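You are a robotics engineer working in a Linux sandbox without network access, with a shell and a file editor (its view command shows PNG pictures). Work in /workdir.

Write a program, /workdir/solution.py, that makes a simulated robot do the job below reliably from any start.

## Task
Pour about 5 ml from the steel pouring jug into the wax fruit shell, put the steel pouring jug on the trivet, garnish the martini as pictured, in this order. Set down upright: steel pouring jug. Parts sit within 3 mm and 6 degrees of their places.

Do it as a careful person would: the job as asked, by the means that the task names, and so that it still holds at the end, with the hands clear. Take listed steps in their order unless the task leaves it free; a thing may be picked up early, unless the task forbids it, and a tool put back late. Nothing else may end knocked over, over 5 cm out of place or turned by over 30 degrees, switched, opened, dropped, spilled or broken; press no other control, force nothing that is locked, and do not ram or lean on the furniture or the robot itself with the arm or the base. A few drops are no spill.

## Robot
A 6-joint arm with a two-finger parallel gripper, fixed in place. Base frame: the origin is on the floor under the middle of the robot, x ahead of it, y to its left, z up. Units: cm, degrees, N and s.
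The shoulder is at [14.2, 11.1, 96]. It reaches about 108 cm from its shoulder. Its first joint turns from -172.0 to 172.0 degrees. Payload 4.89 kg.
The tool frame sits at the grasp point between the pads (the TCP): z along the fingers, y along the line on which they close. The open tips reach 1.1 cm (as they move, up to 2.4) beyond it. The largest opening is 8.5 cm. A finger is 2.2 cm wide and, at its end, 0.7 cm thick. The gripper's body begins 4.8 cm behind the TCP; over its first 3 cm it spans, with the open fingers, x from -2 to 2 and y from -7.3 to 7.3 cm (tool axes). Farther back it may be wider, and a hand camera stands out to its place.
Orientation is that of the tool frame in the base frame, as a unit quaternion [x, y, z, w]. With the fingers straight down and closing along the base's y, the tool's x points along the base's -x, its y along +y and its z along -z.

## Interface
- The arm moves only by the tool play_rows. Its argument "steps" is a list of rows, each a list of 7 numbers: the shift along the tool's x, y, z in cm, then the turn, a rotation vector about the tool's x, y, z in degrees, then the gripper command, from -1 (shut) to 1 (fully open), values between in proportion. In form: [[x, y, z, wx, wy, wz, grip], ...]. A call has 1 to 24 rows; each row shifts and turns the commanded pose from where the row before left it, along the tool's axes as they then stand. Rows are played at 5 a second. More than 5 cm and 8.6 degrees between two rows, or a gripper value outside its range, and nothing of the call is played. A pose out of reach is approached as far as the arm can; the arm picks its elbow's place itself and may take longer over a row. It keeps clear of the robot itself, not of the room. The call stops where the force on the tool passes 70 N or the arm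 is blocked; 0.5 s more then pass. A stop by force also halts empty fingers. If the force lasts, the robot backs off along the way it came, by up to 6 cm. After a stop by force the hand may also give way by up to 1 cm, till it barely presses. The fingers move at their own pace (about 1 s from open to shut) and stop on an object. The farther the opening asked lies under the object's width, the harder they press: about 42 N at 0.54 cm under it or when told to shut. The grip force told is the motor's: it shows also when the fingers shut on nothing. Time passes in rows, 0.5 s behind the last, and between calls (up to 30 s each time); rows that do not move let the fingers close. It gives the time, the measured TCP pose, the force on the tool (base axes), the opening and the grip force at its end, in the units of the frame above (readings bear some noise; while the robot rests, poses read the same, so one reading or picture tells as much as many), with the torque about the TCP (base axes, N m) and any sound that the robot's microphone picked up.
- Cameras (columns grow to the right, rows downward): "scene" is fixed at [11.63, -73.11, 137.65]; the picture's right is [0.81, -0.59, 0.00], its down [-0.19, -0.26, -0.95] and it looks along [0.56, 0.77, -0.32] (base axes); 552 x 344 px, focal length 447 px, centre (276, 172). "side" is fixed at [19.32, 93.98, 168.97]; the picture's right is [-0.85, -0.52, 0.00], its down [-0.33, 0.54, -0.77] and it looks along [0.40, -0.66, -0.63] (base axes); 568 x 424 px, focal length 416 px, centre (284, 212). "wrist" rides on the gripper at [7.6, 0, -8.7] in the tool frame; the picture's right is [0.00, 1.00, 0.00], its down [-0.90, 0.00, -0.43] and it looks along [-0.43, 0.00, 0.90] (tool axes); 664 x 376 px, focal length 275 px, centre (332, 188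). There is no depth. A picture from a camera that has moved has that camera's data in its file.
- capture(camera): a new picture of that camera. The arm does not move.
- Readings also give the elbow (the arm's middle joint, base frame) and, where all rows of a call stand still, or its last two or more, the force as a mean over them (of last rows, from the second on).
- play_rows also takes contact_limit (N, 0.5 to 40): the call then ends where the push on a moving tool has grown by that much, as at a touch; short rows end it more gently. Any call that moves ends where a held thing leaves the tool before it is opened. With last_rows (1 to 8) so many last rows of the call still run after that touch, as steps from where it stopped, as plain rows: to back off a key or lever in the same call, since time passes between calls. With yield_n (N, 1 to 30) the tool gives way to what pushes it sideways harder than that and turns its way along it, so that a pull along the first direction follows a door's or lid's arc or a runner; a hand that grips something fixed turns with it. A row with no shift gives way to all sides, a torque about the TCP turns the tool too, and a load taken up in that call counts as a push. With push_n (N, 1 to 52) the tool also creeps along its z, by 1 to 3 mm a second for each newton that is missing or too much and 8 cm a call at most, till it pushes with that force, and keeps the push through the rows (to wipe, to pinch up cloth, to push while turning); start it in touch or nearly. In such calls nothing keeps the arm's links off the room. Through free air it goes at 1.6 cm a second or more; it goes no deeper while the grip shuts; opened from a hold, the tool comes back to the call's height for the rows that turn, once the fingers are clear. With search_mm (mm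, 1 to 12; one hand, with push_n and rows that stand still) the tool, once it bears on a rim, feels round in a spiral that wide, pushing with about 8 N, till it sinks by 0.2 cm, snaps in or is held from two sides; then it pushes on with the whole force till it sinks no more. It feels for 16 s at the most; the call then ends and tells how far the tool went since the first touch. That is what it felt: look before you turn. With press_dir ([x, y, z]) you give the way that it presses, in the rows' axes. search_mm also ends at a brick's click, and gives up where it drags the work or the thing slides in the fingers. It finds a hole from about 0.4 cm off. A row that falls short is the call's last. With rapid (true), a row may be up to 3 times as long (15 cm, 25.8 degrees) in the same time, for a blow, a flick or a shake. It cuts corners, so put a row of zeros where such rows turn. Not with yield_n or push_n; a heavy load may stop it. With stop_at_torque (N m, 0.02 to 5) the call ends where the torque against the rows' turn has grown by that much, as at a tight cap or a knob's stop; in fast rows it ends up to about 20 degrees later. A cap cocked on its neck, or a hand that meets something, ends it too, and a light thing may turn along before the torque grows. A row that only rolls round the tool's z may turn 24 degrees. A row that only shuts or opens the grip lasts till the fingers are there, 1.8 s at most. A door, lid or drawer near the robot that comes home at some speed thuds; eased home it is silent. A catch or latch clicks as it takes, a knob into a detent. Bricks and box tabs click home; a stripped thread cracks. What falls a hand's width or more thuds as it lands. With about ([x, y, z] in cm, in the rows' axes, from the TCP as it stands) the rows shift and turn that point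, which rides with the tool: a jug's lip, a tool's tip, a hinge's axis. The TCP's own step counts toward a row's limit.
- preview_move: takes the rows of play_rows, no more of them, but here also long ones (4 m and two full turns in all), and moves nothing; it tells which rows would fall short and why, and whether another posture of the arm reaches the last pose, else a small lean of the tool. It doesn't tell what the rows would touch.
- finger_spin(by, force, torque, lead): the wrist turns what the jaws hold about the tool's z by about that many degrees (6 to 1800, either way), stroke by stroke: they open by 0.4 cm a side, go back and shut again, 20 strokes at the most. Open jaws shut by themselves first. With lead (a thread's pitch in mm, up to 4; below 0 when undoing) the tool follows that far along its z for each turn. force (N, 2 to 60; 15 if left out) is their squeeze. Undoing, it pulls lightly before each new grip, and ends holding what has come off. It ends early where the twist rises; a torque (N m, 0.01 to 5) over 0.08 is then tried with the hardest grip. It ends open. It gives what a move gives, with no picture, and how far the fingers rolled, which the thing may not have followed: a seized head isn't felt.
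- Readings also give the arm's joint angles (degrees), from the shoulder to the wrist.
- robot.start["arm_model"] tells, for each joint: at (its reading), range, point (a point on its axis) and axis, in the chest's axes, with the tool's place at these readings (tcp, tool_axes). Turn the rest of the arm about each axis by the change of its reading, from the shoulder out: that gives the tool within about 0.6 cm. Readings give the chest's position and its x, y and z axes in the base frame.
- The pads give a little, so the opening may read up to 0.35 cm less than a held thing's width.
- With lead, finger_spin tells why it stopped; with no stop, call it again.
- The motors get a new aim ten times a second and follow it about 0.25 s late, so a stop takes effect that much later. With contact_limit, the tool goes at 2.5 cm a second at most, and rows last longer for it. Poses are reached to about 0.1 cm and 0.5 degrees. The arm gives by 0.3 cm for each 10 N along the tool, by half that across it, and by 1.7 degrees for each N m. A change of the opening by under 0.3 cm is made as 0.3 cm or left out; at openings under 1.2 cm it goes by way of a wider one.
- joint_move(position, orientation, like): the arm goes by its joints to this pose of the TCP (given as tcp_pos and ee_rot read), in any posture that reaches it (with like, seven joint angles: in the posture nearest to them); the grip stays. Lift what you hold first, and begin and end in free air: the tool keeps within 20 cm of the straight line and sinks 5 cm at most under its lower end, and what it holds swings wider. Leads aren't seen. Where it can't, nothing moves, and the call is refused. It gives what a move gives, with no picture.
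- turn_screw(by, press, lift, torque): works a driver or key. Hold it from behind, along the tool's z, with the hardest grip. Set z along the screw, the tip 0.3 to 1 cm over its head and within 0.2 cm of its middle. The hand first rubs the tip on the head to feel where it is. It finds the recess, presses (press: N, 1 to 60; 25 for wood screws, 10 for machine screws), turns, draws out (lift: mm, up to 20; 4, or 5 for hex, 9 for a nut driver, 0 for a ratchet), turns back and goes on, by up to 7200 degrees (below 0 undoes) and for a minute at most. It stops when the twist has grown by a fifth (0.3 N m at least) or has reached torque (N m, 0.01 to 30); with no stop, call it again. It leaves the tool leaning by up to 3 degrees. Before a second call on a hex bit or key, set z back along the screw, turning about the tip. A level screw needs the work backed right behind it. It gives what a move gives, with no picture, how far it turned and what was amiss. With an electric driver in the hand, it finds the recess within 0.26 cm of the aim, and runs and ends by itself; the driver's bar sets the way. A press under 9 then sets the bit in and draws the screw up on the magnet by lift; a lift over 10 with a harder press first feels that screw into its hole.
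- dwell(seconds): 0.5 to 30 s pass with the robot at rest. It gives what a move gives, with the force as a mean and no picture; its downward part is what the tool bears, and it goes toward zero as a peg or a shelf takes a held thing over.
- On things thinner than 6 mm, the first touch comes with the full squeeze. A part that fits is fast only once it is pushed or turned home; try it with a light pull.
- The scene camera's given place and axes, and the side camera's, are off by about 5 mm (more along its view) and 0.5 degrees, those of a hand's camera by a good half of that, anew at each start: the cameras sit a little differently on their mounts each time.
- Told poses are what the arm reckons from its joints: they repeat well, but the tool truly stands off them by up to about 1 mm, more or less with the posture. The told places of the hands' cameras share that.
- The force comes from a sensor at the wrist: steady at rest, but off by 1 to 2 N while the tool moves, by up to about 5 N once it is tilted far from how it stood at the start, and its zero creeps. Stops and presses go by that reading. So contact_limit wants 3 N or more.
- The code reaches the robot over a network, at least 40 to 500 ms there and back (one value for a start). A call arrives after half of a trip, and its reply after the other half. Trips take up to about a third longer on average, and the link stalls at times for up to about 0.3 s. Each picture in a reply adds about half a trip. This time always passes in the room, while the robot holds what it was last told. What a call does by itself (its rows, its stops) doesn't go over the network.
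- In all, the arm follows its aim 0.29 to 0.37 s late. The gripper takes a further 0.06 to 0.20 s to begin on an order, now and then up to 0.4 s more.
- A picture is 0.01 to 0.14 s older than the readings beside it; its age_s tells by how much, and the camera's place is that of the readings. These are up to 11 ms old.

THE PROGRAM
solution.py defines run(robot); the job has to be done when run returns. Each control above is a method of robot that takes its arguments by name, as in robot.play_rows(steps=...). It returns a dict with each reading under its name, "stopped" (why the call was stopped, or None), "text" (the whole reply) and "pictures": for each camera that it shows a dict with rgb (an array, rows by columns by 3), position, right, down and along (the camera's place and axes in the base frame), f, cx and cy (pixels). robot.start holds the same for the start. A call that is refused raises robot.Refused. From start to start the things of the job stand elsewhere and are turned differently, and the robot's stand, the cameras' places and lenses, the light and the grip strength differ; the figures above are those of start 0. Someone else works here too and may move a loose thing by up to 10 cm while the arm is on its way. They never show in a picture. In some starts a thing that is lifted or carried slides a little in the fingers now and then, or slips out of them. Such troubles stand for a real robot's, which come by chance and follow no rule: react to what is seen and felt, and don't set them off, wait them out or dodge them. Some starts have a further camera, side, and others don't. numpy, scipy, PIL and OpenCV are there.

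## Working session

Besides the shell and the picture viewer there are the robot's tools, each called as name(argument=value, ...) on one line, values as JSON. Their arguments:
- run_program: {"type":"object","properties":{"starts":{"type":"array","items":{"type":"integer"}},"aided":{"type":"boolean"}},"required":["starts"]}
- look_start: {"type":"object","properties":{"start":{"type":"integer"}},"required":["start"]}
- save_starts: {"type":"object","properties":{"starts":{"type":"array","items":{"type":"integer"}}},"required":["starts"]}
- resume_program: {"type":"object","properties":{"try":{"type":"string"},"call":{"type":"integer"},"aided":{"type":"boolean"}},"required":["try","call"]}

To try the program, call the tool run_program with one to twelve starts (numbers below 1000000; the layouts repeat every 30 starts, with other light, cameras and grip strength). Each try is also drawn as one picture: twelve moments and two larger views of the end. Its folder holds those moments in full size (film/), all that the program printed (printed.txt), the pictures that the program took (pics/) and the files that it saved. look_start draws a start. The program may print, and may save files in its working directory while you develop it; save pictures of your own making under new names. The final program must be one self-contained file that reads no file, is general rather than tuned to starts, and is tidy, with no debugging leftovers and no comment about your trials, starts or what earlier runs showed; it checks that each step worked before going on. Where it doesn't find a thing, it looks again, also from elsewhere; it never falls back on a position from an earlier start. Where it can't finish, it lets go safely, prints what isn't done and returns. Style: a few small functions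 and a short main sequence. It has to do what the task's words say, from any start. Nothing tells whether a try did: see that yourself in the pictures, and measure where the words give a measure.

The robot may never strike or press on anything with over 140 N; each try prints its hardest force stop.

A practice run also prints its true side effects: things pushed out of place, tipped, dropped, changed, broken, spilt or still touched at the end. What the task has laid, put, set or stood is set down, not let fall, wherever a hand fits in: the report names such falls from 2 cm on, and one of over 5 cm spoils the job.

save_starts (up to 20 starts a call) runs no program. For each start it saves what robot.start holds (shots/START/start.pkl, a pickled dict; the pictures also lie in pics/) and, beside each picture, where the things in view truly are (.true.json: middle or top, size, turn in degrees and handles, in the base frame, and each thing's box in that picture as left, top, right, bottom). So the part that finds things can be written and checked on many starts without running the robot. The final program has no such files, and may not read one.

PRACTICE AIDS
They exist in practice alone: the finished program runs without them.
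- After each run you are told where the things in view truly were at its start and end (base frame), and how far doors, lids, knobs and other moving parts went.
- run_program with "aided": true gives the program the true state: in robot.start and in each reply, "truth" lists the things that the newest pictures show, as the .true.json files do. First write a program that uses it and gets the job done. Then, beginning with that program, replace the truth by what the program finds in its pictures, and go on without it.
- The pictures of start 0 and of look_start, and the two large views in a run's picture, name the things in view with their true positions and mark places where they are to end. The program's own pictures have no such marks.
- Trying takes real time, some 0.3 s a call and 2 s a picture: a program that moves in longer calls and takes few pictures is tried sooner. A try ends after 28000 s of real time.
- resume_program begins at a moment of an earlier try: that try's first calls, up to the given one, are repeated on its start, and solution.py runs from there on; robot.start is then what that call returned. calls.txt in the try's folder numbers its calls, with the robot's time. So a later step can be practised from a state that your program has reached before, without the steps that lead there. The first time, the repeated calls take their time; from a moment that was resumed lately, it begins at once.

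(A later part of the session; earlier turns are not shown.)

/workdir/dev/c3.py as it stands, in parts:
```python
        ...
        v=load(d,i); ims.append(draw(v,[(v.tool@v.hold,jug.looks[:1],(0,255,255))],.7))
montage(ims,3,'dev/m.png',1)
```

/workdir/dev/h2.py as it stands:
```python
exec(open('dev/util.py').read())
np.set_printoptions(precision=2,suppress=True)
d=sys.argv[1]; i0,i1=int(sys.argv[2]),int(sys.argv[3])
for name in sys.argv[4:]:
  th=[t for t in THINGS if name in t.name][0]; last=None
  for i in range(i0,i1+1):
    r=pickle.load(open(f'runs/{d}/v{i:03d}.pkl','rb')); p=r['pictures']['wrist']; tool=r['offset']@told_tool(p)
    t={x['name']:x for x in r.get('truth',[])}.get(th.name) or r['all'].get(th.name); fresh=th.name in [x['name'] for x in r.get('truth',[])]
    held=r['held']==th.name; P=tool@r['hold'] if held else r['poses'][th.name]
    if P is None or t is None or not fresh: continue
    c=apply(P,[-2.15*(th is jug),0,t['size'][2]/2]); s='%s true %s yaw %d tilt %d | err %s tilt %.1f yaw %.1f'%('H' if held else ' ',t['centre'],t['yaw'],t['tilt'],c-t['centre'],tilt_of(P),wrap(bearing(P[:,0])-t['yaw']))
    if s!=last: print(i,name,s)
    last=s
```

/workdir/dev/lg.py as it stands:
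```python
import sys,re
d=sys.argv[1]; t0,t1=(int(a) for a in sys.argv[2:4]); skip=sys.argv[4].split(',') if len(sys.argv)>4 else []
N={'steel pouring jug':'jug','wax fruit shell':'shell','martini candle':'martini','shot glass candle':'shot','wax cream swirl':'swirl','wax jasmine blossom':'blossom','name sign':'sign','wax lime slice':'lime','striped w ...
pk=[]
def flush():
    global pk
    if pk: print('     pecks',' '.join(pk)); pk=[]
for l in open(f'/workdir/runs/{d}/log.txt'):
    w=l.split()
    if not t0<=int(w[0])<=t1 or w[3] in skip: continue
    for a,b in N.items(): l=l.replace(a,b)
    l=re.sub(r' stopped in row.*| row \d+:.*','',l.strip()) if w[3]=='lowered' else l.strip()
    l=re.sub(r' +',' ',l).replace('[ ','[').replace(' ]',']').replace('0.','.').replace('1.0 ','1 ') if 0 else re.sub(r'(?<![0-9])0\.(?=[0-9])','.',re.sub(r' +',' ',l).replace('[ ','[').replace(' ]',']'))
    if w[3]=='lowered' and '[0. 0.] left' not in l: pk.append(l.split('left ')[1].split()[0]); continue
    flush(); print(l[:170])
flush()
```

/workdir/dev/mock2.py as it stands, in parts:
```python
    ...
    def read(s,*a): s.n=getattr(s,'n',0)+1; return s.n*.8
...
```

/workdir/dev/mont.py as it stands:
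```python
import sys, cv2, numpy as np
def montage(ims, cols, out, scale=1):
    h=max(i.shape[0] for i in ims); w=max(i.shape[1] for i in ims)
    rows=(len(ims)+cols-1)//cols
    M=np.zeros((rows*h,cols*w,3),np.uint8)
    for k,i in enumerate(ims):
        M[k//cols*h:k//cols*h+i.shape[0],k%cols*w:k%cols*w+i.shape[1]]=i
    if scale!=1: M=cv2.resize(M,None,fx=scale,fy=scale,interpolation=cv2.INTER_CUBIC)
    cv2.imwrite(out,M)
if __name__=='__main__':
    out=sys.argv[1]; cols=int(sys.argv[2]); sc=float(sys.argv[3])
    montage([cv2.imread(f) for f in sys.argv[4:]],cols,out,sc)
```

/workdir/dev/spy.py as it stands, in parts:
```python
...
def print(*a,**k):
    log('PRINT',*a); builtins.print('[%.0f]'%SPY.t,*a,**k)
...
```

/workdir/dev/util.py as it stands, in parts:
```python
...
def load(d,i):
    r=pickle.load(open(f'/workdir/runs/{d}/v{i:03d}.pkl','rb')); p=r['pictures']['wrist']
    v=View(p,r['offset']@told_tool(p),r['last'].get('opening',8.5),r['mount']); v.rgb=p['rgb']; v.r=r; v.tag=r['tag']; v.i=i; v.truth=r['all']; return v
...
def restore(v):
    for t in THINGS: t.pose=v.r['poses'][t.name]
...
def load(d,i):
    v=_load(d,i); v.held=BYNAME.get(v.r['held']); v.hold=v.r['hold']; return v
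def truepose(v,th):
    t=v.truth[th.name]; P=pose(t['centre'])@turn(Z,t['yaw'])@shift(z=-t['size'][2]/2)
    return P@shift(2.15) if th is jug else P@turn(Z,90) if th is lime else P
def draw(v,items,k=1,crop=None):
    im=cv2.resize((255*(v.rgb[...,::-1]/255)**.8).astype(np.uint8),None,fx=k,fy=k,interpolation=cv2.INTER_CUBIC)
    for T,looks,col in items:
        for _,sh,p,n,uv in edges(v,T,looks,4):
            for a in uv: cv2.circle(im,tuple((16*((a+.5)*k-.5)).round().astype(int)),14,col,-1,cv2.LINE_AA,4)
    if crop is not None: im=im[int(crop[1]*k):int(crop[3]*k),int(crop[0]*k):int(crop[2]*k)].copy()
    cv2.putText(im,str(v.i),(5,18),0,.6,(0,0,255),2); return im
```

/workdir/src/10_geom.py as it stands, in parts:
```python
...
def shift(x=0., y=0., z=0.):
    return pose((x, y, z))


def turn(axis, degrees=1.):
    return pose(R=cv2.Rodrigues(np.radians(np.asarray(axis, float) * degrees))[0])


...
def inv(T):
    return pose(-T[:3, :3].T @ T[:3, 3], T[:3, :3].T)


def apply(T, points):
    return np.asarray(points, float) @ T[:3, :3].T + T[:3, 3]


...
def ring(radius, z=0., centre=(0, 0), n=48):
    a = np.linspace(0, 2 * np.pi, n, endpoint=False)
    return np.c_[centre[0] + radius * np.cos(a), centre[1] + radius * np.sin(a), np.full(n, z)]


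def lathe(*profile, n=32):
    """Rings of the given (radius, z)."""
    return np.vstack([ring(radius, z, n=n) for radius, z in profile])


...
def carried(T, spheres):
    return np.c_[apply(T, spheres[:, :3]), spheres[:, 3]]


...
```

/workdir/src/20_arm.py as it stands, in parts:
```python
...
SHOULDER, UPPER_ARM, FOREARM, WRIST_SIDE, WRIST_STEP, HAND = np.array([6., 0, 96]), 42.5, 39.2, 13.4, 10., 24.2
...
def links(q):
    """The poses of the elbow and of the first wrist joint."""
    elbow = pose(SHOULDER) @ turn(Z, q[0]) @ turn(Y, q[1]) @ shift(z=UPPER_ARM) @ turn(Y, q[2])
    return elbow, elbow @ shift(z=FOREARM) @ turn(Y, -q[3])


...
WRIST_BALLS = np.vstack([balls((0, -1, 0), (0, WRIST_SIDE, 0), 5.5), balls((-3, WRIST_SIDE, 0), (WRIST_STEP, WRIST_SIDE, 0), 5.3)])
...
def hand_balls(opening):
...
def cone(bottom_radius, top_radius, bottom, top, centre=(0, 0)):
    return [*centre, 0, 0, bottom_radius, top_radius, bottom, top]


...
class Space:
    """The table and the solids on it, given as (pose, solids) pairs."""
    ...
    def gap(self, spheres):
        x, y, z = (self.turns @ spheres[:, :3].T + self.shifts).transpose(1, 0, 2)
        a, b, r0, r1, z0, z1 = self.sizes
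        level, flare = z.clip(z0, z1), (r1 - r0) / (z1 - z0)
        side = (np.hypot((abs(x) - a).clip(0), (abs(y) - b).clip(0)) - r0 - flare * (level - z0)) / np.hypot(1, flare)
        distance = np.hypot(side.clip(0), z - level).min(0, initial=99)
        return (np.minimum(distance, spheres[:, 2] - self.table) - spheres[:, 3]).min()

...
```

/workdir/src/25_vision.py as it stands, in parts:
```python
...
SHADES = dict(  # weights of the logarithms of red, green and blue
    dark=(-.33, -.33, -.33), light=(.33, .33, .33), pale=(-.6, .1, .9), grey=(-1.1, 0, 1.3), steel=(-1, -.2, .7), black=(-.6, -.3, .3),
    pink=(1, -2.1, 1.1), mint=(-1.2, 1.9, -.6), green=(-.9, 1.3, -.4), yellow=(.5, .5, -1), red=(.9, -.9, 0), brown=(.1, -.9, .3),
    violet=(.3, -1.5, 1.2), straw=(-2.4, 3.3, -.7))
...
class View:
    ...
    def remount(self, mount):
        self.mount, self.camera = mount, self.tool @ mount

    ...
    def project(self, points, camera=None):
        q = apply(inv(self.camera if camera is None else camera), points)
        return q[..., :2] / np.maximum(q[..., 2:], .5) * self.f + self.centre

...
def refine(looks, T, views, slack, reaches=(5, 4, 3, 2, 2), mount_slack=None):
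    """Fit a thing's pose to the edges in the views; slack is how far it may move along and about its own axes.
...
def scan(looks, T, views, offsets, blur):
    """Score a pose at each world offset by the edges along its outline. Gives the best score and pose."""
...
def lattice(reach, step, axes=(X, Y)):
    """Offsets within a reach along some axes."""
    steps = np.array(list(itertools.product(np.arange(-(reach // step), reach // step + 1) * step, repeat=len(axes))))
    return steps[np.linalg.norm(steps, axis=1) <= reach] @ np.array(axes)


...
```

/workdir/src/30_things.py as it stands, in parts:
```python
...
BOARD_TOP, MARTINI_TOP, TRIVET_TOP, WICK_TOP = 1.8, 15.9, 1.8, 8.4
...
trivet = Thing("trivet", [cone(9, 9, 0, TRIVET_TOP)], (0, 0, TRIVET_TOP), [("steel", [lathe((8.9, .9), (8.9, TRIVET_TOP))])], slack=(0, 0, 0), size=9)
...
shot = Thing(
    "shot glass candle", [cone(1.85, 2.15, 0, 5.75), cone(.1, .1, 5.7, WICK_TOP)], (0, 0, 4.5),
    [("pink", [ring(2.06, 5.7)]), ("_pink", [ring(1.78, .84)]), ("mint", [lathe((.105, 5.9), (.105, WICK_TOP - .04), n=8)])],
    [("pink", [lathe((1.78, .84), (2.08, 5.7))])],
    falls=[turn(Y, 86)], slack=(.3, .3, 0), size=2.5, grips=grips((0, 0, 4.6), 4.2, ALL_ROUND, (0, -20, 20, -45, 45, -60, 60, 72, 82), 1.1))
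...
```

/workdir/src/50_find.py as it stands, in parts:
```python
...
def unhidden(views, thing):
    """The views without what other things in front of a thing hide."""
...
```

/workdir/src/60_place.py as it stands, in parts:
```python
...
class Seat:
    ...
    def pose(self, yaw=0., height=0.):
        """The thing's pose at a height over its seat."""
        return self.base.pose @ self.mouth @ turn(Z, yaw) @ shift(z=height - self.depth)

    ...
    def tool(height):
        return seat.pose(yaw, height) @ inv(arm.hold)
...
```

```bash
cd /workdir && cat > dev/c5.py <<'E'
exec(open('dev/util.py').read())
np.set_printoptions(precision=2,suppress=True)
D=pickle.load(open('dev/cal.pkl','rb'))
SHADES['pink2']=tuple(np.array(SHADES['pink'])*1.8)
W=("mint", [lathe((.105, 5.9), (.105, WICK_TOP - .04), n=8)])
VAR=dict(old=shot.looks,sil=[("pink",[lathe((1.78,.84),(2.08,5.7))]),W],sil2=[("pink2",[lathe((1.78,.84),(2.08,5.7))]),W],
 both=[("±light",[ring(2.06,5.7)]),("pink2",[lathe((1.78,.84),(2.08,5.7))]),W],top2=[("pink2",[ring(2.06,5.7)]),W])
print(list(VAR))
for d,sets in (('017_start0',((92,93,94),(95,96,97),(103,104,105),(121,122,123),(131,132),(134,135,136))),('017_start5',((187,188,189),(190,191,192),(198,199,200),(208,209,210),(212,213,214))),('017_start4',((101,102,103),(104,105,106),(111,112,113),(121,122),(124,125,126)))):
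    for ids in sets:
        V=[load(d,i) for i in ids]; restore(load(d,ids[-1]+1)); T0=truepose(V[-1],shot); shot.pose=T0
        for v in V: v.remount(D[d]['mount'])
        V=list(unhidden(V,shot)); row=[]
        for n,L in VAR.items():
            g=scan(L,T0,V,lattice(.6,.15),2)[1]; s,T=refine(L,g,V,[.3,.3,0,0,0,0]); f=max(refine(L,shift(*o)@T0,V,[.3,.3,0,0,0,0])[0] for o in ((2,0),(0,2),(-2,0),(0,-2)))
            row.append('%.2f/%.2f %s'%(s,f,(100*(T-T0)[:2,3]).round().astype(int)))
        print(d[4:],ids[0],*['%-20s'%r for r in row])
E
python dev/c5.py
```

```text
['old', 'sil', 'sil2', 'both', 'top2']
start0 92 0.41/0.04 [-3  1]    0.47/0.05 [-6  4]    0.53/0.07 [-5  3]    0.52/0.08 [-9  7]    0.50/0.05 [-5  2]   
start0 95 0.44/0.05 [ 0 -1]    0.50/0.06 [-1  0]    0.57/0.08 [1 0]      0.53/0.08 [-8  3]    0.50/0.08 [ 0 -1]   
start0 103 0.34/0.03 [-5  7]    0.41/0.05 [-4  8]    0.47/0.08 [-3  8]    0.37/0.08 [-4 15]    0.40/0.07 [-5  7]   
start0 121 0.33/0.03 [-5  7]    0.42/0.05 [-5  8]    0.52/0.07 [-4  8]    0.41/0.08 [-2 17]    0.38/0.07 [-5  7]   
start0 131 0.41/0.07 [-3  4]    0.59/0.06 [ 4 12]    0.63/0.11 [ 3 12]    0.59/0.11 [-3 14]    0.56/0.07 [-1  4]   
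start0 134 0.30/0.05 [2 3]      0.40/0.06 [3 6]      0.51/0.10 [4 6]      0.54/0.12 [-4 15]    0.40/0.07 [11 -1]   
start5 187 0.35/0.03 [-2  0]    0.47/0.03 [-2  0]    0.54/0.04 [-3  1]    0.52/0.06 [-5  2]    0.39/0.06 [-2  0]   
start5 190 0.49/0.04 [-3 -1]    0.61/0.05 [-3 -1]    0.71/0.08 [-3 -1]    0.57/0.07 [-5  0]    0.55/0.06 [-2 -1]   
start5 198 0.27/0.02 [-6  2]    0.35/0.02 [-5  2]    0.41/0.03 [-3  5]    0.41/0.06 [-1  7]    0.30/0.04 [-6  1]   
start5 208 0.41/0.05 [-10   1]  0.54/0.06 [-1 -1]    0.62/0.08 [ 1 -1]    0.69/0.07 [1 1]      0.55/0.08 [-10   2] 
start5 212 0.25/0.03 [-12  -1]  0.39/0.04 [-6  1]    0.49/0.07 [-6  3]    0.48/0.06 [-2 15]    0.42/0.05 [16  2]   
start4 101 0.31/0.03 [ 8 -5]    0.33/0.04 [15 -1]    0.40/0.06 [10 -5]    0.49/0.08 [ 15 -14]  0.38/0.06 [14 -1]   
start4 104 0.39/0.05 [ 6 -7]    0.31/0.07 [ 23 -10]  0.45/0.07 [ 25 -10]  0.46/0.09 [ 16 -15]  0.59/0.07 [ 5 -7]   
start4 111 0.39/0.05 [ 4 -1]    0.34/0.04 [14 -5]    0.40/0.08 [15 -5]    0.47/0.08 [ 7 -1]    0.52/0.08 [ 3 -1]   
start4 121 0.34/0.09 [1 6]      0.48/0.09 [-1 11]    0.51/0.13 [-1 11]    0.58/0.12 [ 1 15]    0.37/0.10 [16  3]   
start4 124 0.37/0.04 [ 13 -10]  0.36/0.05 [  8 -10]  0.46/0.11 [  8 -10]  0.53/0.10 [1 5]      0.59/0.09 [ 14 -11] 
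```

```bash
cd /workdir && cat > dev/c6.py <<'E'
exec(open('dev/util.py').read())
D=pickle.load(open('dev/cal.pkl','rb'))
ims=[]
for d,i in ((0,67),(4,75),(5,172),(12,107),(0,146),(4,135),(5,227),(12,163),(0,158),(12,222),(12,320),(0,101)):
    v=load(f'017_start{d}',i); v.remount(D[f'017_start{d}']['mount']); th=v.held
    L=[("±light",[ring(3.7,.3)])] if th is martini else th.looks
    T=v.tool@v.hold; c=v.project(apply(T,[0,0,1.5])); w=110 if th in(martini,shot) else 80
    im=draw(v,[(T,L,(0,255,255))],350/(2*w)); k=350/(2*w); im=cv2.getRectSubPix(im,(350,350),tuple(map(float,c*k))); cv2.putText(im,f'{d}/{i}',(5,18),0,.6,(0,0,255),2); ims.append(im)
montage(ims,4,'dev/m.png',1)
E
python dev/c6.py
```

```text
(no output)
```

View /workdir/dev/m.png

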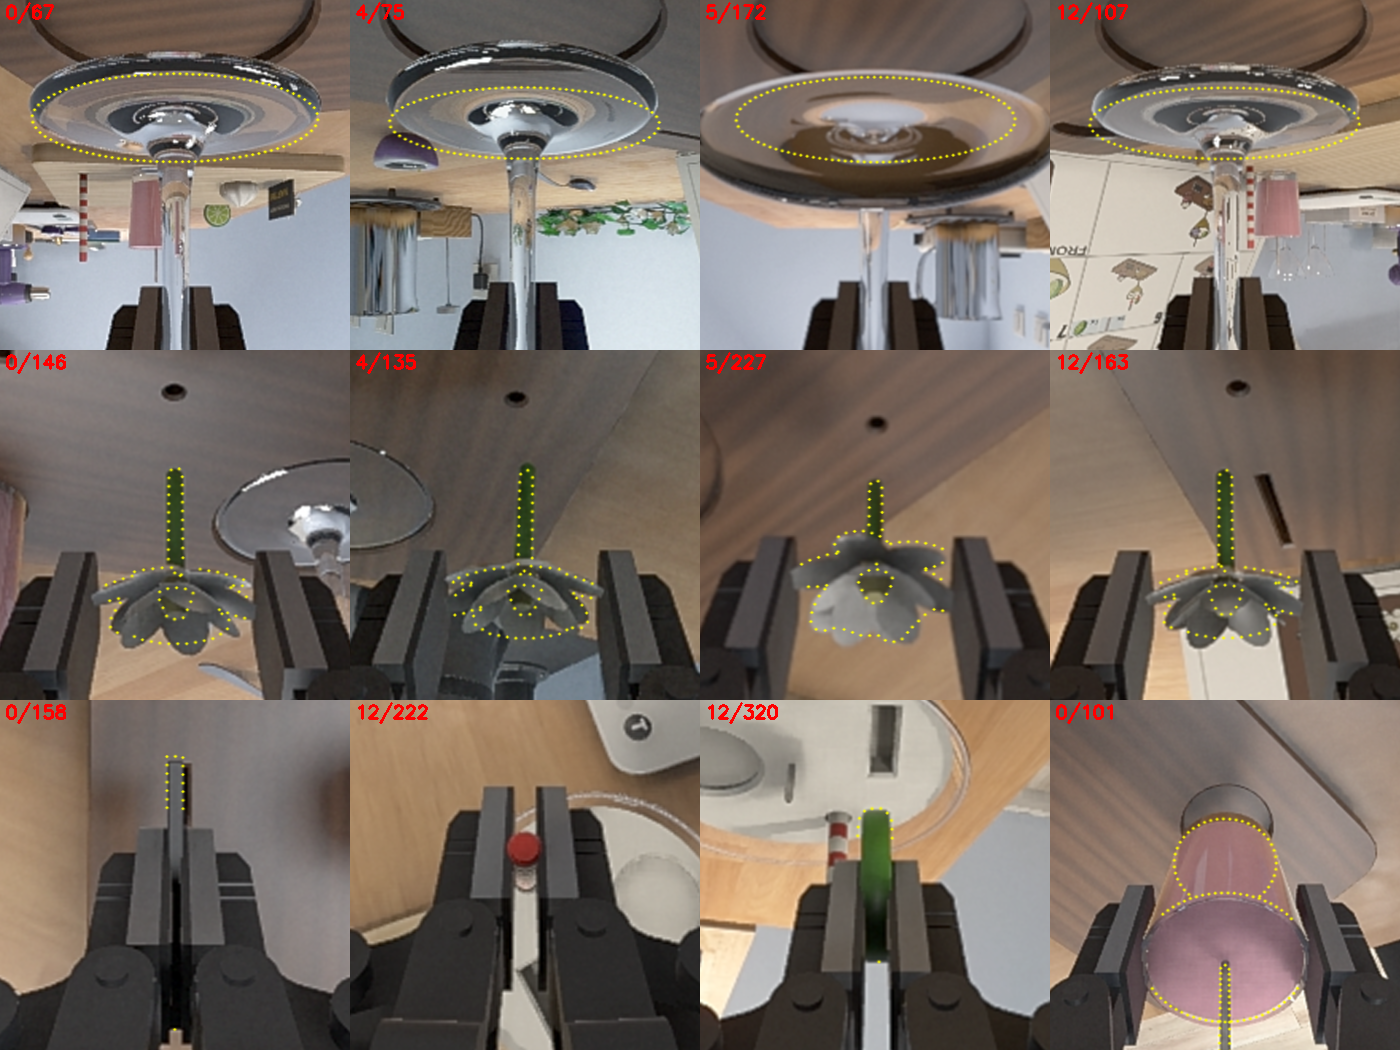

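```bash
cd /workdir && cat > dev/c7.py <<'E'
exec(open('dev/util.py').read())
ims=[]
for d,i in ((5,1),(5,2),(4,1),(0,2)):
    v=load(f'017_start{d}',i); P={5:(71.5,-19.5),4:(66.5,-34.5),0:(86.5,-29.5)}[d]
    ims.append(draw(v,[(shift(*P,90),trivet.looks,(0,255,255))]+[(shift(75.74,-38.6,90.67),trivet.looks,(0,0,255))]*(d==5),1))
montage(ims,2,'dev/m.png',1)
E
python dev/c7.py; python dev/h2.py 017_start4 133 280 blossom | tail -3;  python dev/h2.py 017_start12 300 350 straw lime | grep -v H | cut -c1-100
```

```text
219 blossom   true [49.9, 9.9, 95.9] yaw 136 tilt 21 | err [-2.98  5.2  -3.15] tilt 4.3 yaw -115.9
220 blossom   true [46.7, 15.0, 95.2] yaw 140 tilt 21 | err [ 0.22  0.1  -2.45] tilt 4.3 yaw -119.9
221 blossom   true [46.8, 15.0, 92.6] yaw 131 tilt 6 | err [0.12 0.1  0.15] tilt 4.3 yaw -110.9
301 straw   true [59.0, 74.6, 109.4] yaw -105 tilt 0 | err [ 0.06 -0.14  0.12] tilt 0.2 yaw 105.3
304 straw   true [59.0, 74.6, 109.4] yaw -105 tilt 0 | err [-0.07 -0.06 -0.16] tilt 0.8 yaw 105.0
312 straw   true [58.8, 74.6, 109.4] yaw -102 tilt 0 | err [ 0.08 -0.1   0.12] tilt 0.3 yaw 104.9
321 straw   true [58.8, 74.6, 109.4] yaw -101 tilt 0 | err [ 0.08 -0.1   0.12] tilt 0.3 yaw 103.9
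322 straw   true [58.8, 74.6, 109.4] yaw -102 tilt 0 | err [ 0.08 -0.1   0.12] tilt 0.3 yaw 104.9
330 straw   true [58.9, 74.7, 109.4] yaw -102 tilt 0 | err [-0.02 -0.2   0.12] tilt 0.3 yaw 104.9
331 straw   true [58.9, 74.6, 109.4] yaw -103 tilt 0 | err [-0.02 -0.1   0.12] tilt 0.3 yaw 105.9
336 straw   true [58.9, 74.6, 109.4] yaw -102 tilt 0 | err [-0.02 -0.1   0.12] tilt 0.3 yaw 104.9
300 lime   true [49.0, 72.9, 92.4] yaw -90 tilt 0 | err [ 0.15 -0.17 -0.15] tilt 0.6 yaw 89.2
315 lime   true [49.0, 72.9, 92.4] yaw -90 tilt 0 | err [-0.05 -0.16  0.02] tilt 0.7 yaw 88.6
322 lime   true [58.6, 70.6, 108.3] yaw 16 tilt 2 | err [ 0.07 -0.22 -0.07] tilt 0.0 yaw 90.8
325 lime   true [58.6, 70.6, 108.3] yaw 16 tilt 2 | err [ 0.09 -0.14 -0.07] tilt 1.6 yaw 92.1
331 lime   true [58.6, 70.8, 108.3] yaw 15 tilt 5 | err [ 0.03  0.05 -0.08] tilt 0.5 yaw 88.5
334 lime   true [58.6, 70.8, 108.3] yaw 15 tilt 5 | err [ 0.07 -0.14 -0.06] tilt 0.6 yaw 92.1
340 lime   true [58.7, 70.7, 108.3] yaw 16 tilt 0 | err [ 0.07 -0.23 -0.11] tilt 0.2 yaw 89.3
343 lime   true [58.7, 70.7, 108.3] yaw 16 tilt 0 | err [ 0.05 -0.16 -0.08] tilt 2.1 yaw 92.0
```

View /workdir/dev/m.png

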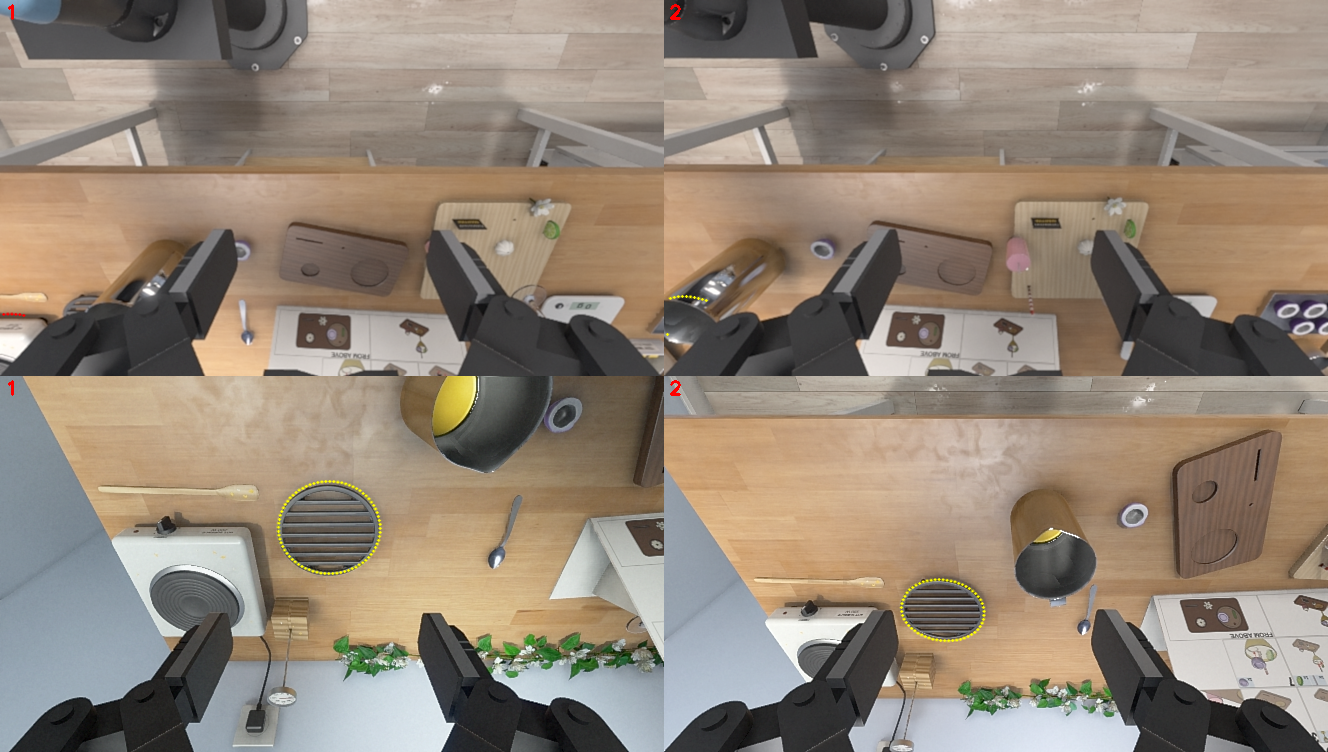

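```bash
cd /workdir && python - <<'E'
exec(open('dev/util.py').read())
np.set_printoptions(precision=1,suppress=True)
s=pickle.load(open('shots/5/start.pkl','rb')); print(s['tcp_pos'],s['ee_rot'],s['text'][:400])
for i in (1,2,3,4):
    r=pickle.load(open(f'runs/017_start5/v{i:03d}.pkl','rb')); print(i,r['last']['text'][:700]); print()
E
head -8 runs/017_start5/calls.txt
```

```text
[17.39, 44.13, 125.17] [0.001, 1.0, 0.0, -0.001] time_s: 0.0
tcp_pos: [17.39, 44.13, 125.17]
ee_rot: [0.001, 1.0, 0.0, -0.001]
force: [0.0, 0.0, 0.0]
torque: [0.0, 0.0, 0.0]
opening: 8.52
gripper_force: 0.1
joint angles: [58.4, -5.5, 0.0, 79.1, 73.6, 89.9, 58.5]
elbow: [3.29, -3.1, 138.31]
chest position: [0.0, 0.0, 96.01]
chest axes: [[1.0, -0.0002, 0.0], [0.0002, 1.0, 0.0], [0.0, 0.0, 1.0]]
1 time_s: 1.3
tcp_pos: [22.27, 32.89, 125.46]
ee_rot: [0.0, 1.0, 0.002, 0.011]
force: [-0.2, 0.4, 0.1]
torque: [-0.08, -0.02, 0.0]
opening: 8.52
gripper_force: 0.2
joint angles: [42.7, -18.0, 0.0, 88.6, 71.6, 90.6, 42.7]
elbow: [-4.1, -8.4, 136.4]
out of reach, approached as far as the arm can: row 3 (row 3: the arm would meet the robot's body; short by 1.3 cm and 0.0 degrees)
joints allow a turn about the tool's z of: [130.0, -210.0]
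chest position: [0.0, 0.0, 96.01]
chest axes: [[1.0, 0.0, 0.0], [0.0, 1.0, 0.0], [0.0, 0.0, 1.0]]

2 time_s: 3.1
tcp_pos: [22.43, 48.71, 125.46]
ee_rot: [0.001, 1.0, 0.0, 0.012]
force: [-0.1, 0.5, 0.0]
torque: [-0.06, -0.03, -0.01]
opening: 8.52
gripper_force: 0.1
joint angles: [56.8, 2.5, 0.0, 71.0, 74.2, 91.1, 56.8]
elbow: [6.4, 2.0, 138.5]
joints allow a turn about the tool's z of: [110.0, -230.0]
chest position: [0.0, 0.01, 96.01]
chest axes: [[1.0, 0.0, 0.0], [0.0, 1.0, 0.0], [0.0, 0.0, 1.0]]

3 time_s: 4.8
tcp_pos: [19.53, 42.85, 125.22]
ee_rot: [0.0, 0.997, 0.004, -0.073]
force: [-0.3, 0.7, -0.2]
torque: [-0.12, -0.02, 0.0]
opening: 8.52
gripper_force: 0.1
joint angles: [51.3, -4.6, 0.0, 77.3, 67.7, 83.2, 51.0]
elbow: [3.3, -2.2, 138.41]
joints allow a turn about the tool's z of: [120.0, -220.0]
chest position: [0.0, 0.0, 96.01]
chest axes: [[1.0, 0.0, 0.0], [0.0, 1.0, 0.0], [0.0, 0.0, 1.0]]

4 time_s: 7.2
tcp_pos: [20.33, 67.3, 125.13]
ee_rot: [-0.258, 0.963, 0.02, -0.071]
force: [-0.4, 0.2, -0.6]
torque: [-0.03, -0.03, -0.02]
opening: 8.52
gripper_force: 0.1
joint angles: [64.0, 34.0, 0.0, 27.9, 58.2, 82.4, 33.7]
elbow: [15.81, 21.71, 131.21]
joints allow a turn about the tool's z of: [140.0, -200.0]
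chest position: [0.0, 0.0, 96.01]
chest axes: [[1.0, 0.0001, 0.0], [-0.0001, 1.0, 0.0], [0.0, 0.0, 1.0]]

1 1.3 s play_rows
2 1.5 s capture
3 3.1 s play_rows
4 3.3 s capture
5 4.8 s play_rows
6 5.0 s capture
7 7.2 s play_rows
8 7.3 s capture
```

```bash
cd /workdir && python - <<'E'
import pickle,glob,re
for f in sorted(glob.glob('runs/01[5-7]*/v*.pkl')):
    r=pickle.load(open(f,'rb')); t=r['last'].get('text','')
    m=re.search('out of reach.*',t)
    if m: print(f[5:],r['last']['tcp_pos'],re.search('joint angles.*',t).group(0)[13:],m.group(0)[45:170])
s=pickle.load(open('shots/5/start.pkl','rb')); print(s.keys()); print(s['arm_model'])
for k in range(30):
    s=pickle.load(open(f'shots/{k}/start.pkl','rb')); print(k,re.search('joint angles: (.*)',s['text']).group(1)[:24],end=' ')
E
```

```text
017_start4/v086.pkl [36.4, 18.28, 98.83]  [45.6, 1.4, 0.0, 145.3, 159.2, 157.5, 76.5] n: row 1 (row 1: the arm would meet the robot's body; short by 3.7 cm and 0.0 degrees)
017_start4/v087.pkl [36.18, 18.06, 99.04]  [45.7, 0.5, 0.0, 145.6, 158.6, 157.5, 76.6] n: row 1 (row 1: the arm would meet the robot's body; short by 3.1 cm and 0.0 degrees)
017_start4/v088.pkl [31.79, 11.68, 94.68]  [42.3, 4.0, 0.0, 159.2, 181.5, 156.1, 70.6] n: row 3 (row 3: the arm would meet the robot's body; short by 1.8 cm and 0.0 degrees)
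017_start4/v089.pkl [31.79, 11.64, 94.71]  [42.3, 4.2, 0.0, 159.3, 182.3, 156.0, 69.5] n: row 1 (row 1: the arm would meet the robot's body; short by 0.4 cm and 6.0 degrees)
017_start4/v090.pkl [31.79, 11.65, 94.71]  [42.3, 4.2, 0.0, 159.3, 182.3, 156.0, 69.5] n: row 1 (row 1: the arm would meet the robot's body; short by 4.0 cm and 1.0 degrees)
017_start5/v001.pkl [22.27, 32.89, 125.46]  [42.7, -18.0, 0.0, 88.6, 71.6, 90.6, 42.7] n: row 3 (row 3: the arm would meet the robot's body; short by 1.3 cm and 0.0 degrees)
017_start5/v005.pkl [20.57, 70.69, 125.06]  [65.0, 46.4, 0.0, 5.4, 48.6, 82.3, 30.7] n: row 1 (row 1: joint 3 at its end (1 is at the shoulder); short by 0.6 cm and 1.0 degrees)
017_start5/v006.pkl [20.69, 70.88, 124.92]  [65.0, 47.7, 0.0, 3.1, 47.6, 82.3, 30.7] n: row 1 (row 1: joint 3 at its end (1 is at the shoulder); short by 4.1 cm and 0.0 degrees)
017_start5/v007.pkl [20.42, 71.6, 124.35]  [65.4, 49.2, 0.0, 1.2, 47.4, 82.2, 31.1] n: row 1 (row 1: joint 3 at its end (1 is at the shoulder); short by 3.1 cm and 0.0 degrees)
017_start5/v014.pkl [20.05, 34.94, 127.41]  [37.5, -19.9, 0.0, 87.9, 69.3, 76.2, 130.0] n: row 1 (row 1: the arm would meet the robot's body; short by 1.4 cm and 7.0 degrees)
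017_start5/v015.pkl [20.05, 34.94, 127.41]  [37.5, -19.9, 0.0, 87.9, 69.3, 76.2, 130.0] n: row 1 (row 1: the arm would meet the robot's body; short by 4.3 cm and 0.0 degrees)
017_start5/v016.pkl [20.05, 34.94, 127.41]  [37.5, -19.9, 0.0, 87.9, 69.3, 76.2, 130.0] n: row 1 (row 1: the arm would meet the robot's body; short by 4.4 cm and 0.0 degrees)
017_start5/v019.pkl [20.9, 37.62, 135.27]  [51.1, -16.4, 0.0, 77.5, 77.3, 93.2, 145.2] n: row 2 (row 2: the arm would meet the robot's body; short by 3.8 cm and 0.0 degrees)
017_start5/v032.pkl [67.39, 8.17, 132.31]  [-1.9, 40.2, 0.0, 2.4, 35.9, 97.6, 119.5] n: row 10 (row 10: joint 3 at its end (1 is at the shoulder); short by 1.0 cm and 0.0 degrees)
017_start5/v056.pkl [50.0, -43.79, 136.5]  [-54.2, 37.4, 0.0, 1.7, 40.8, 97.8, 96.6] n: row 9 (row 9: joint 3 at its end (1 is at the shoulder); short by 2.3 cm and 0.0 degrees)
017_start5/v059.pkl [43.12, -40.0, 145.21]  [-61.1, 27.9, 0.0, 1.8, 38.5, 90.5, -49.7] n: row 19 (row 19: joint 3 at its end (1 is at the shoulder); short by 0.7 cm and 4.0 degrees)
017_start5/v063.pkl [53.64, 35.01, 134.67]  [24.4, 37.8, 0.0, 1.5, 32.2, 92.8, -23.8] n: row 6 (row 6: joint 3 at its end (1 is at the shoulder); short by 2.8 cm and 0.0 degrees)
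017_start5/v065.pkl [50.9, 55.45, 123.43]  [40.3, 49.0, 0.0, 2.1, 45.3, 90.4, -10.6] n: row 5 (row 5: joint 3 at its end (1 is at the shoulder); short by 0.9 cm and 3.0 degrees)
017_start5/v066.pkl [58.39, 48.95, 123.08]  [32.7, 47.2, 0.0, 6.5, 48.5, 91.0, -18.3] n: row 3 (row 3: joint 3 at its end (1 is at the shoulder); short by 2.0 cm and 0.0 degrees)
dict_keys(['stopped', 'text', 'time_s', 'tcp_pos', 'ee_rot', 'force', 'torque', 'opening', 'gripper_force', 'joint angles', 'elbow', 'chest position', 'chest axes', 'pictures', 'arm_model'])
{'at': [58.39, -5.48, 0.0, 79.06, 73.58, 89.93, 58.51], 'range': [[-170.0, 170.0], [-95.0, 112.0], [0.0, 0.0], [2.0, 164.0], [-66.0, 273.0], [-170.0, 170.0], [-175.0, 175.0]], 'point': [[6.0, 0.0, 0.0], [-5.75, 7.23, 0.0], [-5.75, 7.23, 0.0], [3.27, -3.09, 42.31], [22.98, 28.93, 53.39], [12.17, 35.59, 53.39], [17.4, 44.11, 43.39]], 'axis': [[0.0, 0.0, 1.0], [-0.8516, 0.5242, 0.0], [0.0, 0.0, 0.0], [-0.8516, 0.5242, 0.0], [0.8516, -0.5242, 0.0], [-0.5242, -0.8516, -0.0001], [-0.001, 0.0007, -1.0]], 'slides': [False, False, False, False, False, False, False], 'tcp': [17.39, 44.12, 29.18], 'tool_axes': [[-1.0, 0.0022, 0.001], [0.0022, 1.0, 0.0007], [-0.001, 0.0007, -1.0]]}
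0 [-36.3, -20.5, 0.0, 83.8 1 [-13.4, -2.9, 0.0, 79.9, 2 [27.2, -1.5, 0.0, 82.4,  3 [52.7, -5.2, 0.0, 86.6,  4 [14.3, -21.9, 0.0, 92.2, 5 [58.4, -5.5, 0.0, 79.1,  6 [21.9, -14.8, 0.0, 92.8, 7 [40.1, -8.7, 0.0, 86.1,  8 [-27.1, -4.9, 0.0, 85.6, 9 [33.4, -8.4, 0.0, 81.9,  10 [41.0, -8.3, 0.0, 84.6,  11 [-31.5, -20.2, 0.0, 82.4 12 [-33.9, -9.7, 0.0, 78.6, 13 [-12.5, -20.2, 0.0, 82.4 14 [-40.7, -10.5, 0.0, 82.7 15 [-47.8, -9.7, 0.0, 80.6, 16 [-27.7, -9.3, 0.0, 80.5, 17 [-1.1, -10.8, 0.0, 83.5, 18 [-24.8, -11.1, 0.0, 90.0 19 [12.9, -16.5, 0.0, 91.4, 20 [-46.2, 0.5, 0.0, 79.3,  21 [12.6, -10.2, 0.0, 83.5, 22 [17.2, -21.6, 0.0, 92.1, 23 [-25.3, -20.2, 0.0, 82.0 24 [-14.4, -11.5, 0.0, 85.7 25 [12.3, -14.6, 0.0, 95.0, 26 [-25.5, -10.5, 0.0, 76.1 27 [31.6, -17.7, 0.0, 81.6, 28 [-53.6, -9.0, 0.0, 79.0, 29 [32.6, -1.2, 0.0, 77.8,  
```

View /workdir/start0/pics/000_side.png

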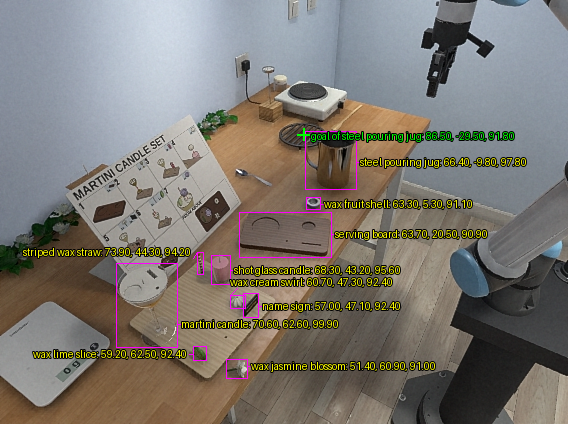

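```bash
cd /workdir && cat > dev/c8.py <<'E'
exec(open('dev/util.py').read())
import re
np.set_printoptions(precision=1,suppress=True)
def gaps(r):
    q=np.array(r['joint angles'])[[0,1,3,4,5,6]]; T=pose(r['tcp_pos'],Rotation.from_quat(r['ee_rot']).as_matrix())
    elbow,wrist=links(q); H=carried(T,hand_balls(round(float(np.clip(r['opening'],0,8.5)),1))); W=carried(wrist,WRIST_BALLS)
    up=pose(SHOULDER)@turn(Z,q[0])@turn(Y,q[1])@shift(0,13.8,0)
    g=lambda F,L,B:Space([(F,[cone(.01,.01,0,L)])],0).gap(B)
    return np.array([g(elbow,FOREARM,H),g(up,UPPER_ARM,H),g(up,UPPER_ARM,W),g(shift(6,0,60),36,H),g(shift(6,0,60),36,W),apply(elbow,[0,13.8,0])[0]])
A=[]
for f in sorted(glob.glob('runs/01[5-7]*/v*.pkl')):
    r=pickle.load(open(f,'rb'))['last']
    if 'joint angles' not in r: continue
    if "robot's body" in r.get('text',''): print(f[5:],gaps(r),r['joint angles'])
    else: A.append(gaps(r))
print(np.sort(A,0)[:5])
E
python dev/c8.py; python dev/lg.py 017_start4 465 490
```

```text
017_start4/v086.pkl [ 5.3 27.4 14.1 27.3 19.1 -3.1] [45.6, 1.4, 0.0, 145.3, 159.2, 157.5, 76.5]
017_start4/v087.pkl [ 5.3 27.3 13.9 27.1 18.9 -3.6] [45.7, 0.5, 0.0, 145.6, 158.6, 157.5, 76.6]
017_start4/v088.pkl [ 5.4 18.4  5.8 19.1  9.6 -1.1] [42.3, 4.0, 0.0, 159.2, 181.5, 156.1, 70.6]
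017_start4/v089.pkl [ 5.4 18.3  5.8 19.   9.6 -1. ] [42.3, 4.2, 0.0, 159.3, 182.3, 156.0, 69.5]
017_start4/v090.pkl [ 5.4 18.3  5.8 19.   9.6 -1. ] [42.3, 4.2, 0.0, 159.3, 182.3, 156.0, 69.5]
017_start5/v001.pkl [ 12.3  36.4  31.1  42.8  53.  -13. ] [42.7, -18.0, 0.0, 88.6, 71.6, 90.6, 42.7]
017_start5/v014.pkl [ 12.   37.4  31.1  47.1  53.4 -13.9] [37.5, -19.9, 0.0, 87.9, 69.3, 76.2, 130.0]
017_start5/v015.pkl [ 12.   37.4  31.1  47.1  53.4 -13.9] [37.5, -19.9, 0.0, 87.9, 69.3, 76.2, 130.0]
017_start5/v016.pkl [ 12.   37.4  31.1  47.1  53.4 -13.9] [37.5, -19.9, 0.0, 87.9, 69.3, 76.2, 130.0]
017_start5/v019.pkl [ 12.2  42.5  31.   53.7  58.1 -12.3] [51.1, -16.4, 0.0, 77.5, 77.3, 93.2, 145.2]
[[  2.   20.7  10.   23.5  14.  -13.2]
 [  2.3  21.8  10.4  24.4  14.7 -10. ]
 [  2.5  21.9  11.1  24.7  15.6  -9.8]
 [  2.8  23.3  13.6  27.8  18.2  -9.7]
 [  3.2  23.3  14.2  28.4  18.9  -9.3]]
465 v84 c270 refit board .61 [-.16 .13 0. 0. 0. -.71] 3
469 v84 c272 lowered martini [0. 0.] left .08 [-.03 .07] [0. 3.9 -1.4] [-.47 -.18 -.49]
476 v88 c281 inspect martini .53 [-9.19 -9.6 12.38] 82.75
476 v88 c281 plan martini 5.13 [.56 -.56 -6.42 -24.3 -58.65 -40.43] [.76 0.]
482 v91 c288 refit martini .00 [-.04 .26 -.36 0. 0. 0.] 3
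482 v91 c288 PRINT the martini is not where it was
483 v91 c289 STOP stopped in row 6: the force on the tool passed its limit at 70 N (the readings are from after the stop); the commanded pose is now the measured one None
483 v91 c289 PRINT the arm was stopped: stopped in row 6: the force on the tool passed its limit at 70 N (the readings are from after the stop); the commanded pose is now
```

```bash
cd /workdir && cat >> dev/c8.py <<'E'
seen=set()
for f in sorted(glob.glob('runs/01[5-7]*/v*.pkl')):
    r=pickle.load(open(f,'rb'))['last']
    if 'joint angles' not in r or gaps(r)[0]>5.6: continue
    q=np.array(r['joint angles'])[[0,1,3,4,5,6]]; T=pose(r['tcp_pos'],Rotation.from_quat(r['ee_rot']).as_matrix())
    key=tuple((q/6).round())
    if key in seen: continue
    seen.add(key)
    elbow,wrist=links(q); B=hand_balls(round(float(np.clip(r['opening'],0,8.5)),1)); P=apply(inv(elbow)@T,B[:,:3]); g=np.hypot(np.hypot(P[:,0],P[:,1]),P[:,2]-P[:,2].clip(0,FOREARM))-B[:,3]; k=g.argmin()
    print(f[5:],"robot's body" in r['text'],q,'%.1f'%g[k],B[k],P[k],'cam',apply(inv(elbow)@T,[8.2,0,-10.1]))
E
python dev/c8.py | tail -n +16
```

```text
015_start28/v033.pkl False [  2.4  27.2  86.8  73.7 157.3  66.6] 5.3 [ 0.  -4.9 -8.6  1.9] [ 5.6 -1.8 43.3] cam [13.8  3.3 42.2]
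017_start4/v071.pkl False [ 65.9  66.4  24.7  73.3 150.9   6.8] 5.2 [  8.2  -0.6 -10.1   2.3] [ 7.4  1.3 38.9] cam [ 7.9  1.6 38.8]
017_start4/v072.pkl False [ 61.9  66.6  26.6  77.7 152.    3. ] 4.6 [  8.2  -0.6 -10.1   2.3] [ 6.8  0.8 39.6] cam [ 7.3  1.1 39.5]
017_start4/v079.pkl False [ 64.3  61.5  29.8  92.2 152.2 -10.6] 2.8 [  8.2  -0.6 -10.1   2.3] [ 4.6 -0.1 41.4] cam [ 5.1  0.2 41.3]
017_start4/v080.pkl False [ 66.   57.5  46.2 101.6 152.3  -7. ] 3.2 [  8.2  -0.6 -10.1   2.3] [ 4.7  0.2 42.1] cam [ 5.2  0.5 42.1]
017_start4/v081.pkl False [ 62.   56.4  51.7 115.8 151.4 -17.3] 2.5 [  8.2  -0.6 -10.1   2.3] [ 2.7 -0.4 43.1] cam [ 3.2 -0.1 43.2]
017_start4/v082.pkl False [ 41.7   2.9 135.2 160.9 156.   65.2] 5.5 [ 0.  -4.9 -8.6  1.9] [-3.8 -1.7 45.2] cam [-2.1  3.6 53.2]
017_start4/v084.pkl False [ 41.4   0.7 145.5 169.2 155.9  65.1] 5.5 [ 0.  -4.9 -8.6  1.9] [-4.6 -1.7 44.7] cam [-4.1  3.6 52.8]
017_start4/v085.pkl False [ 42.    5.9 146.6 173.2 156.4  67.6] 5.4 [ 0.  -4.9 -8.6  1.9] [-4.9 -1.7 44.3] cam [-5.3  3.5 52.5]
017_start4/v086.pkl True [ 45.6   1.4 145.3 159.2 157.5  76.5] 5.3 [ 0.  -5.  -8.6  1.9] [-3.  -1.4 45.6] cam [-3.   3.5 54. ]
017_start4/v087.pkl True [ 45.7   0.5 145.6 158.6 157.5  76.6] 5.3 [ 0.  -5.  -8.6  1.9] [-2.9 -1.5 45.6] cam [-2.9  3.4 54.1]
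017_start4/v088.pkl True [ 42.3   4.  159.2 181.5 156.1  70.6] 5.4 [ 0.  -5.  -8.6  1.9] [-5.4 -1.6 43.9] cam [-7.7  3.7 51.8]
017_start4/v091.pkl False [ 43.6  11.  152.8 180.3 156.5  70.6] 5.2 [ 0.  -5.1 -8.6  1.9] [-5.2 -1.5 43.8] cam [-7.3  3.6 51.8]
017_start5/v168.pkl False [ 71.6  65.1  30.7 106.6 136.8 -33.9] 4.6 [  8.2  -0.6 -10.1   2.3] [ 4.7 -0.3 44.3] cam [ 5.1  0.  44. ]
017_start5/v169.pkl False [ 69.   65.6  25.6 104.9 136.2 -37.7] 4.8 [  8.2  -0.6 -10.1   2.3] [ 4.7 -0.7 44.5] cam [ 5.1 -0.3 44.2]
017_start5/v170.pkl False [ 65.6  64.9  30.5 113.9 134.2 -43.6] 5.2 [  8.2  -0.6 -10.1   2.3] [ 3.6 -0.7 45.7] cam [ 4.  -0.4 45.4]
017_start5/v182.pkl False [ 71.6  68.3  29.6 112.5 151.3 -28.2] 2.0 [  8.2  -0.6 -10.1   2.3] [ 1.5 -1.  43.1] cam [ 2.1 -0.8 43. ]
017_start5/v183.pkl False [ 67.7  70.5  27.9 120.2 149.8 -36.4] 2.3 [  8.2   0.6 -10.1   2.3] [ 1.4 -1.  43.5] cam [ 0.8 -1.3 43.6]
```

```bash
cd /workdir && python - <<'E'
import pickle
r=pickle.load(open('runs/017_start5/v001.pkl','rb'))['last']; print({k:v for k,v in r.items() if k not in('text',)})
E
cat dev/mock.py; cp -r src dev/src_017
```

```text
{'stopped': None, 'time_s': 1.3, 'tcp_pos': [22.27, 32.89, 125.46], 'ee_rot': [0.0, 1.0, 0.002, 0.011], 'force': [-0.2, 0.4, 0.1], 'torque': [-0.08, -0.02, 0.0], 'opening': 8.52, 'gripper_force': 0.2, 'joint angles': [42.7, -18.0, 0.0, 88.6, 71.6, 90.6, 42.7], 'elbow': [-4.1, -8.4, 136.4], 'out of reach, approached as far as the arm can': "row 3 (row 3: the arm would meet the robot's body; short by 1.3 cm and 0.0 degrees)", "joints allow a turn about the tool's z of": [130.0, -210.0], 'chest position': [0.0, 0.0, 96.01], 'chest axes': [[1.0, 0.0, 0.0], [0.0, 1.0, 0.0], [0.0, 0.0, 1.0]]}
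import pickle,json,glob,sys,os,numpy as np
from scipy.spatial.transform import Rotation as Rot
def truth_of(k):
    T={}
    for f in sorted(glob.glob(f'/workdir/shots/{k}/pics/*.true.json'))+sorted(glob.glob(f'/workdir/shots/{k}/*.true.json')):
        j=json.load(open(f))
        for t in (j if isinstance(j,list) else j.get('things',j.get('truth'))): T[t['name']]=t
    return list(T.values())
class Mock:
    class Refused(Exception): pass
    def __init__(s,k,G):
        s.G=G; s.start=pickle.load(open(f'/workdir/shots/{k}/start.pkl','rb')); s.start['truth']=truth_of(k); s.t=0; s.o=8.5; s.pics=0
        s.T=G['pose'](s.start['tcp_pos'],Rot.from_quat(s.start['ee_rot']).as_matrix())
    def rep(s,stopped=None): return dict(time_s=s.t,tcp_pos=s.T[:3,3].copy(),ee_rot=Rot.from_matrix(s.T[:3,:3]).as_quat(),opening=s.o,gripper_force=30,force=[0,0,0],torque=[0,0,0],stopped=stopped,text='')
    def play_rows(s,steps,**k):
        assert 1<=len(steps)<=24
        for r in steps:
            assert np.linalg.norm(r[:3])<=5 and np.linalg.norm(r[3:6])<=8.6 and -1<=r[6]<=1,r
            s.T=s.T@s.G['nudge'](np.array(r[:6])); s.o=(r[6]+1)*4.25; s.t+=.2
            if s.G['joints'](s.T) is None: print('UNREACHABLE',s.T[:3,3])
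        s.t+=.8; return s.rep()
    def dwell(s,seconds): s.t+=seconds; return s.rep()
    def capture(s,camera):
        C=s.T@s.G['MOUNT']; s.pics+=1
        p=dict(s.start['pictures']['wrist'],position=C[:3,3],right=C[:3,0],down=C[:3,1],along=C[:3,2])
        return dict(pictures={camera:p},stopped=None)
if __name__=='__main__':
    import runpy,time
    os.makedirs('/tmp/mock',exist_ok=True); os.chdir('/tmp/mock'); time.sleep=lambda s:None
    for k in sys.argv[1:]:
        G=runpy.run_path('/workdir/solution.py'); m=Mock(int(k),G); G['run'](m); print('start',k,'t',round(m.t),'pics',m.pics)
```

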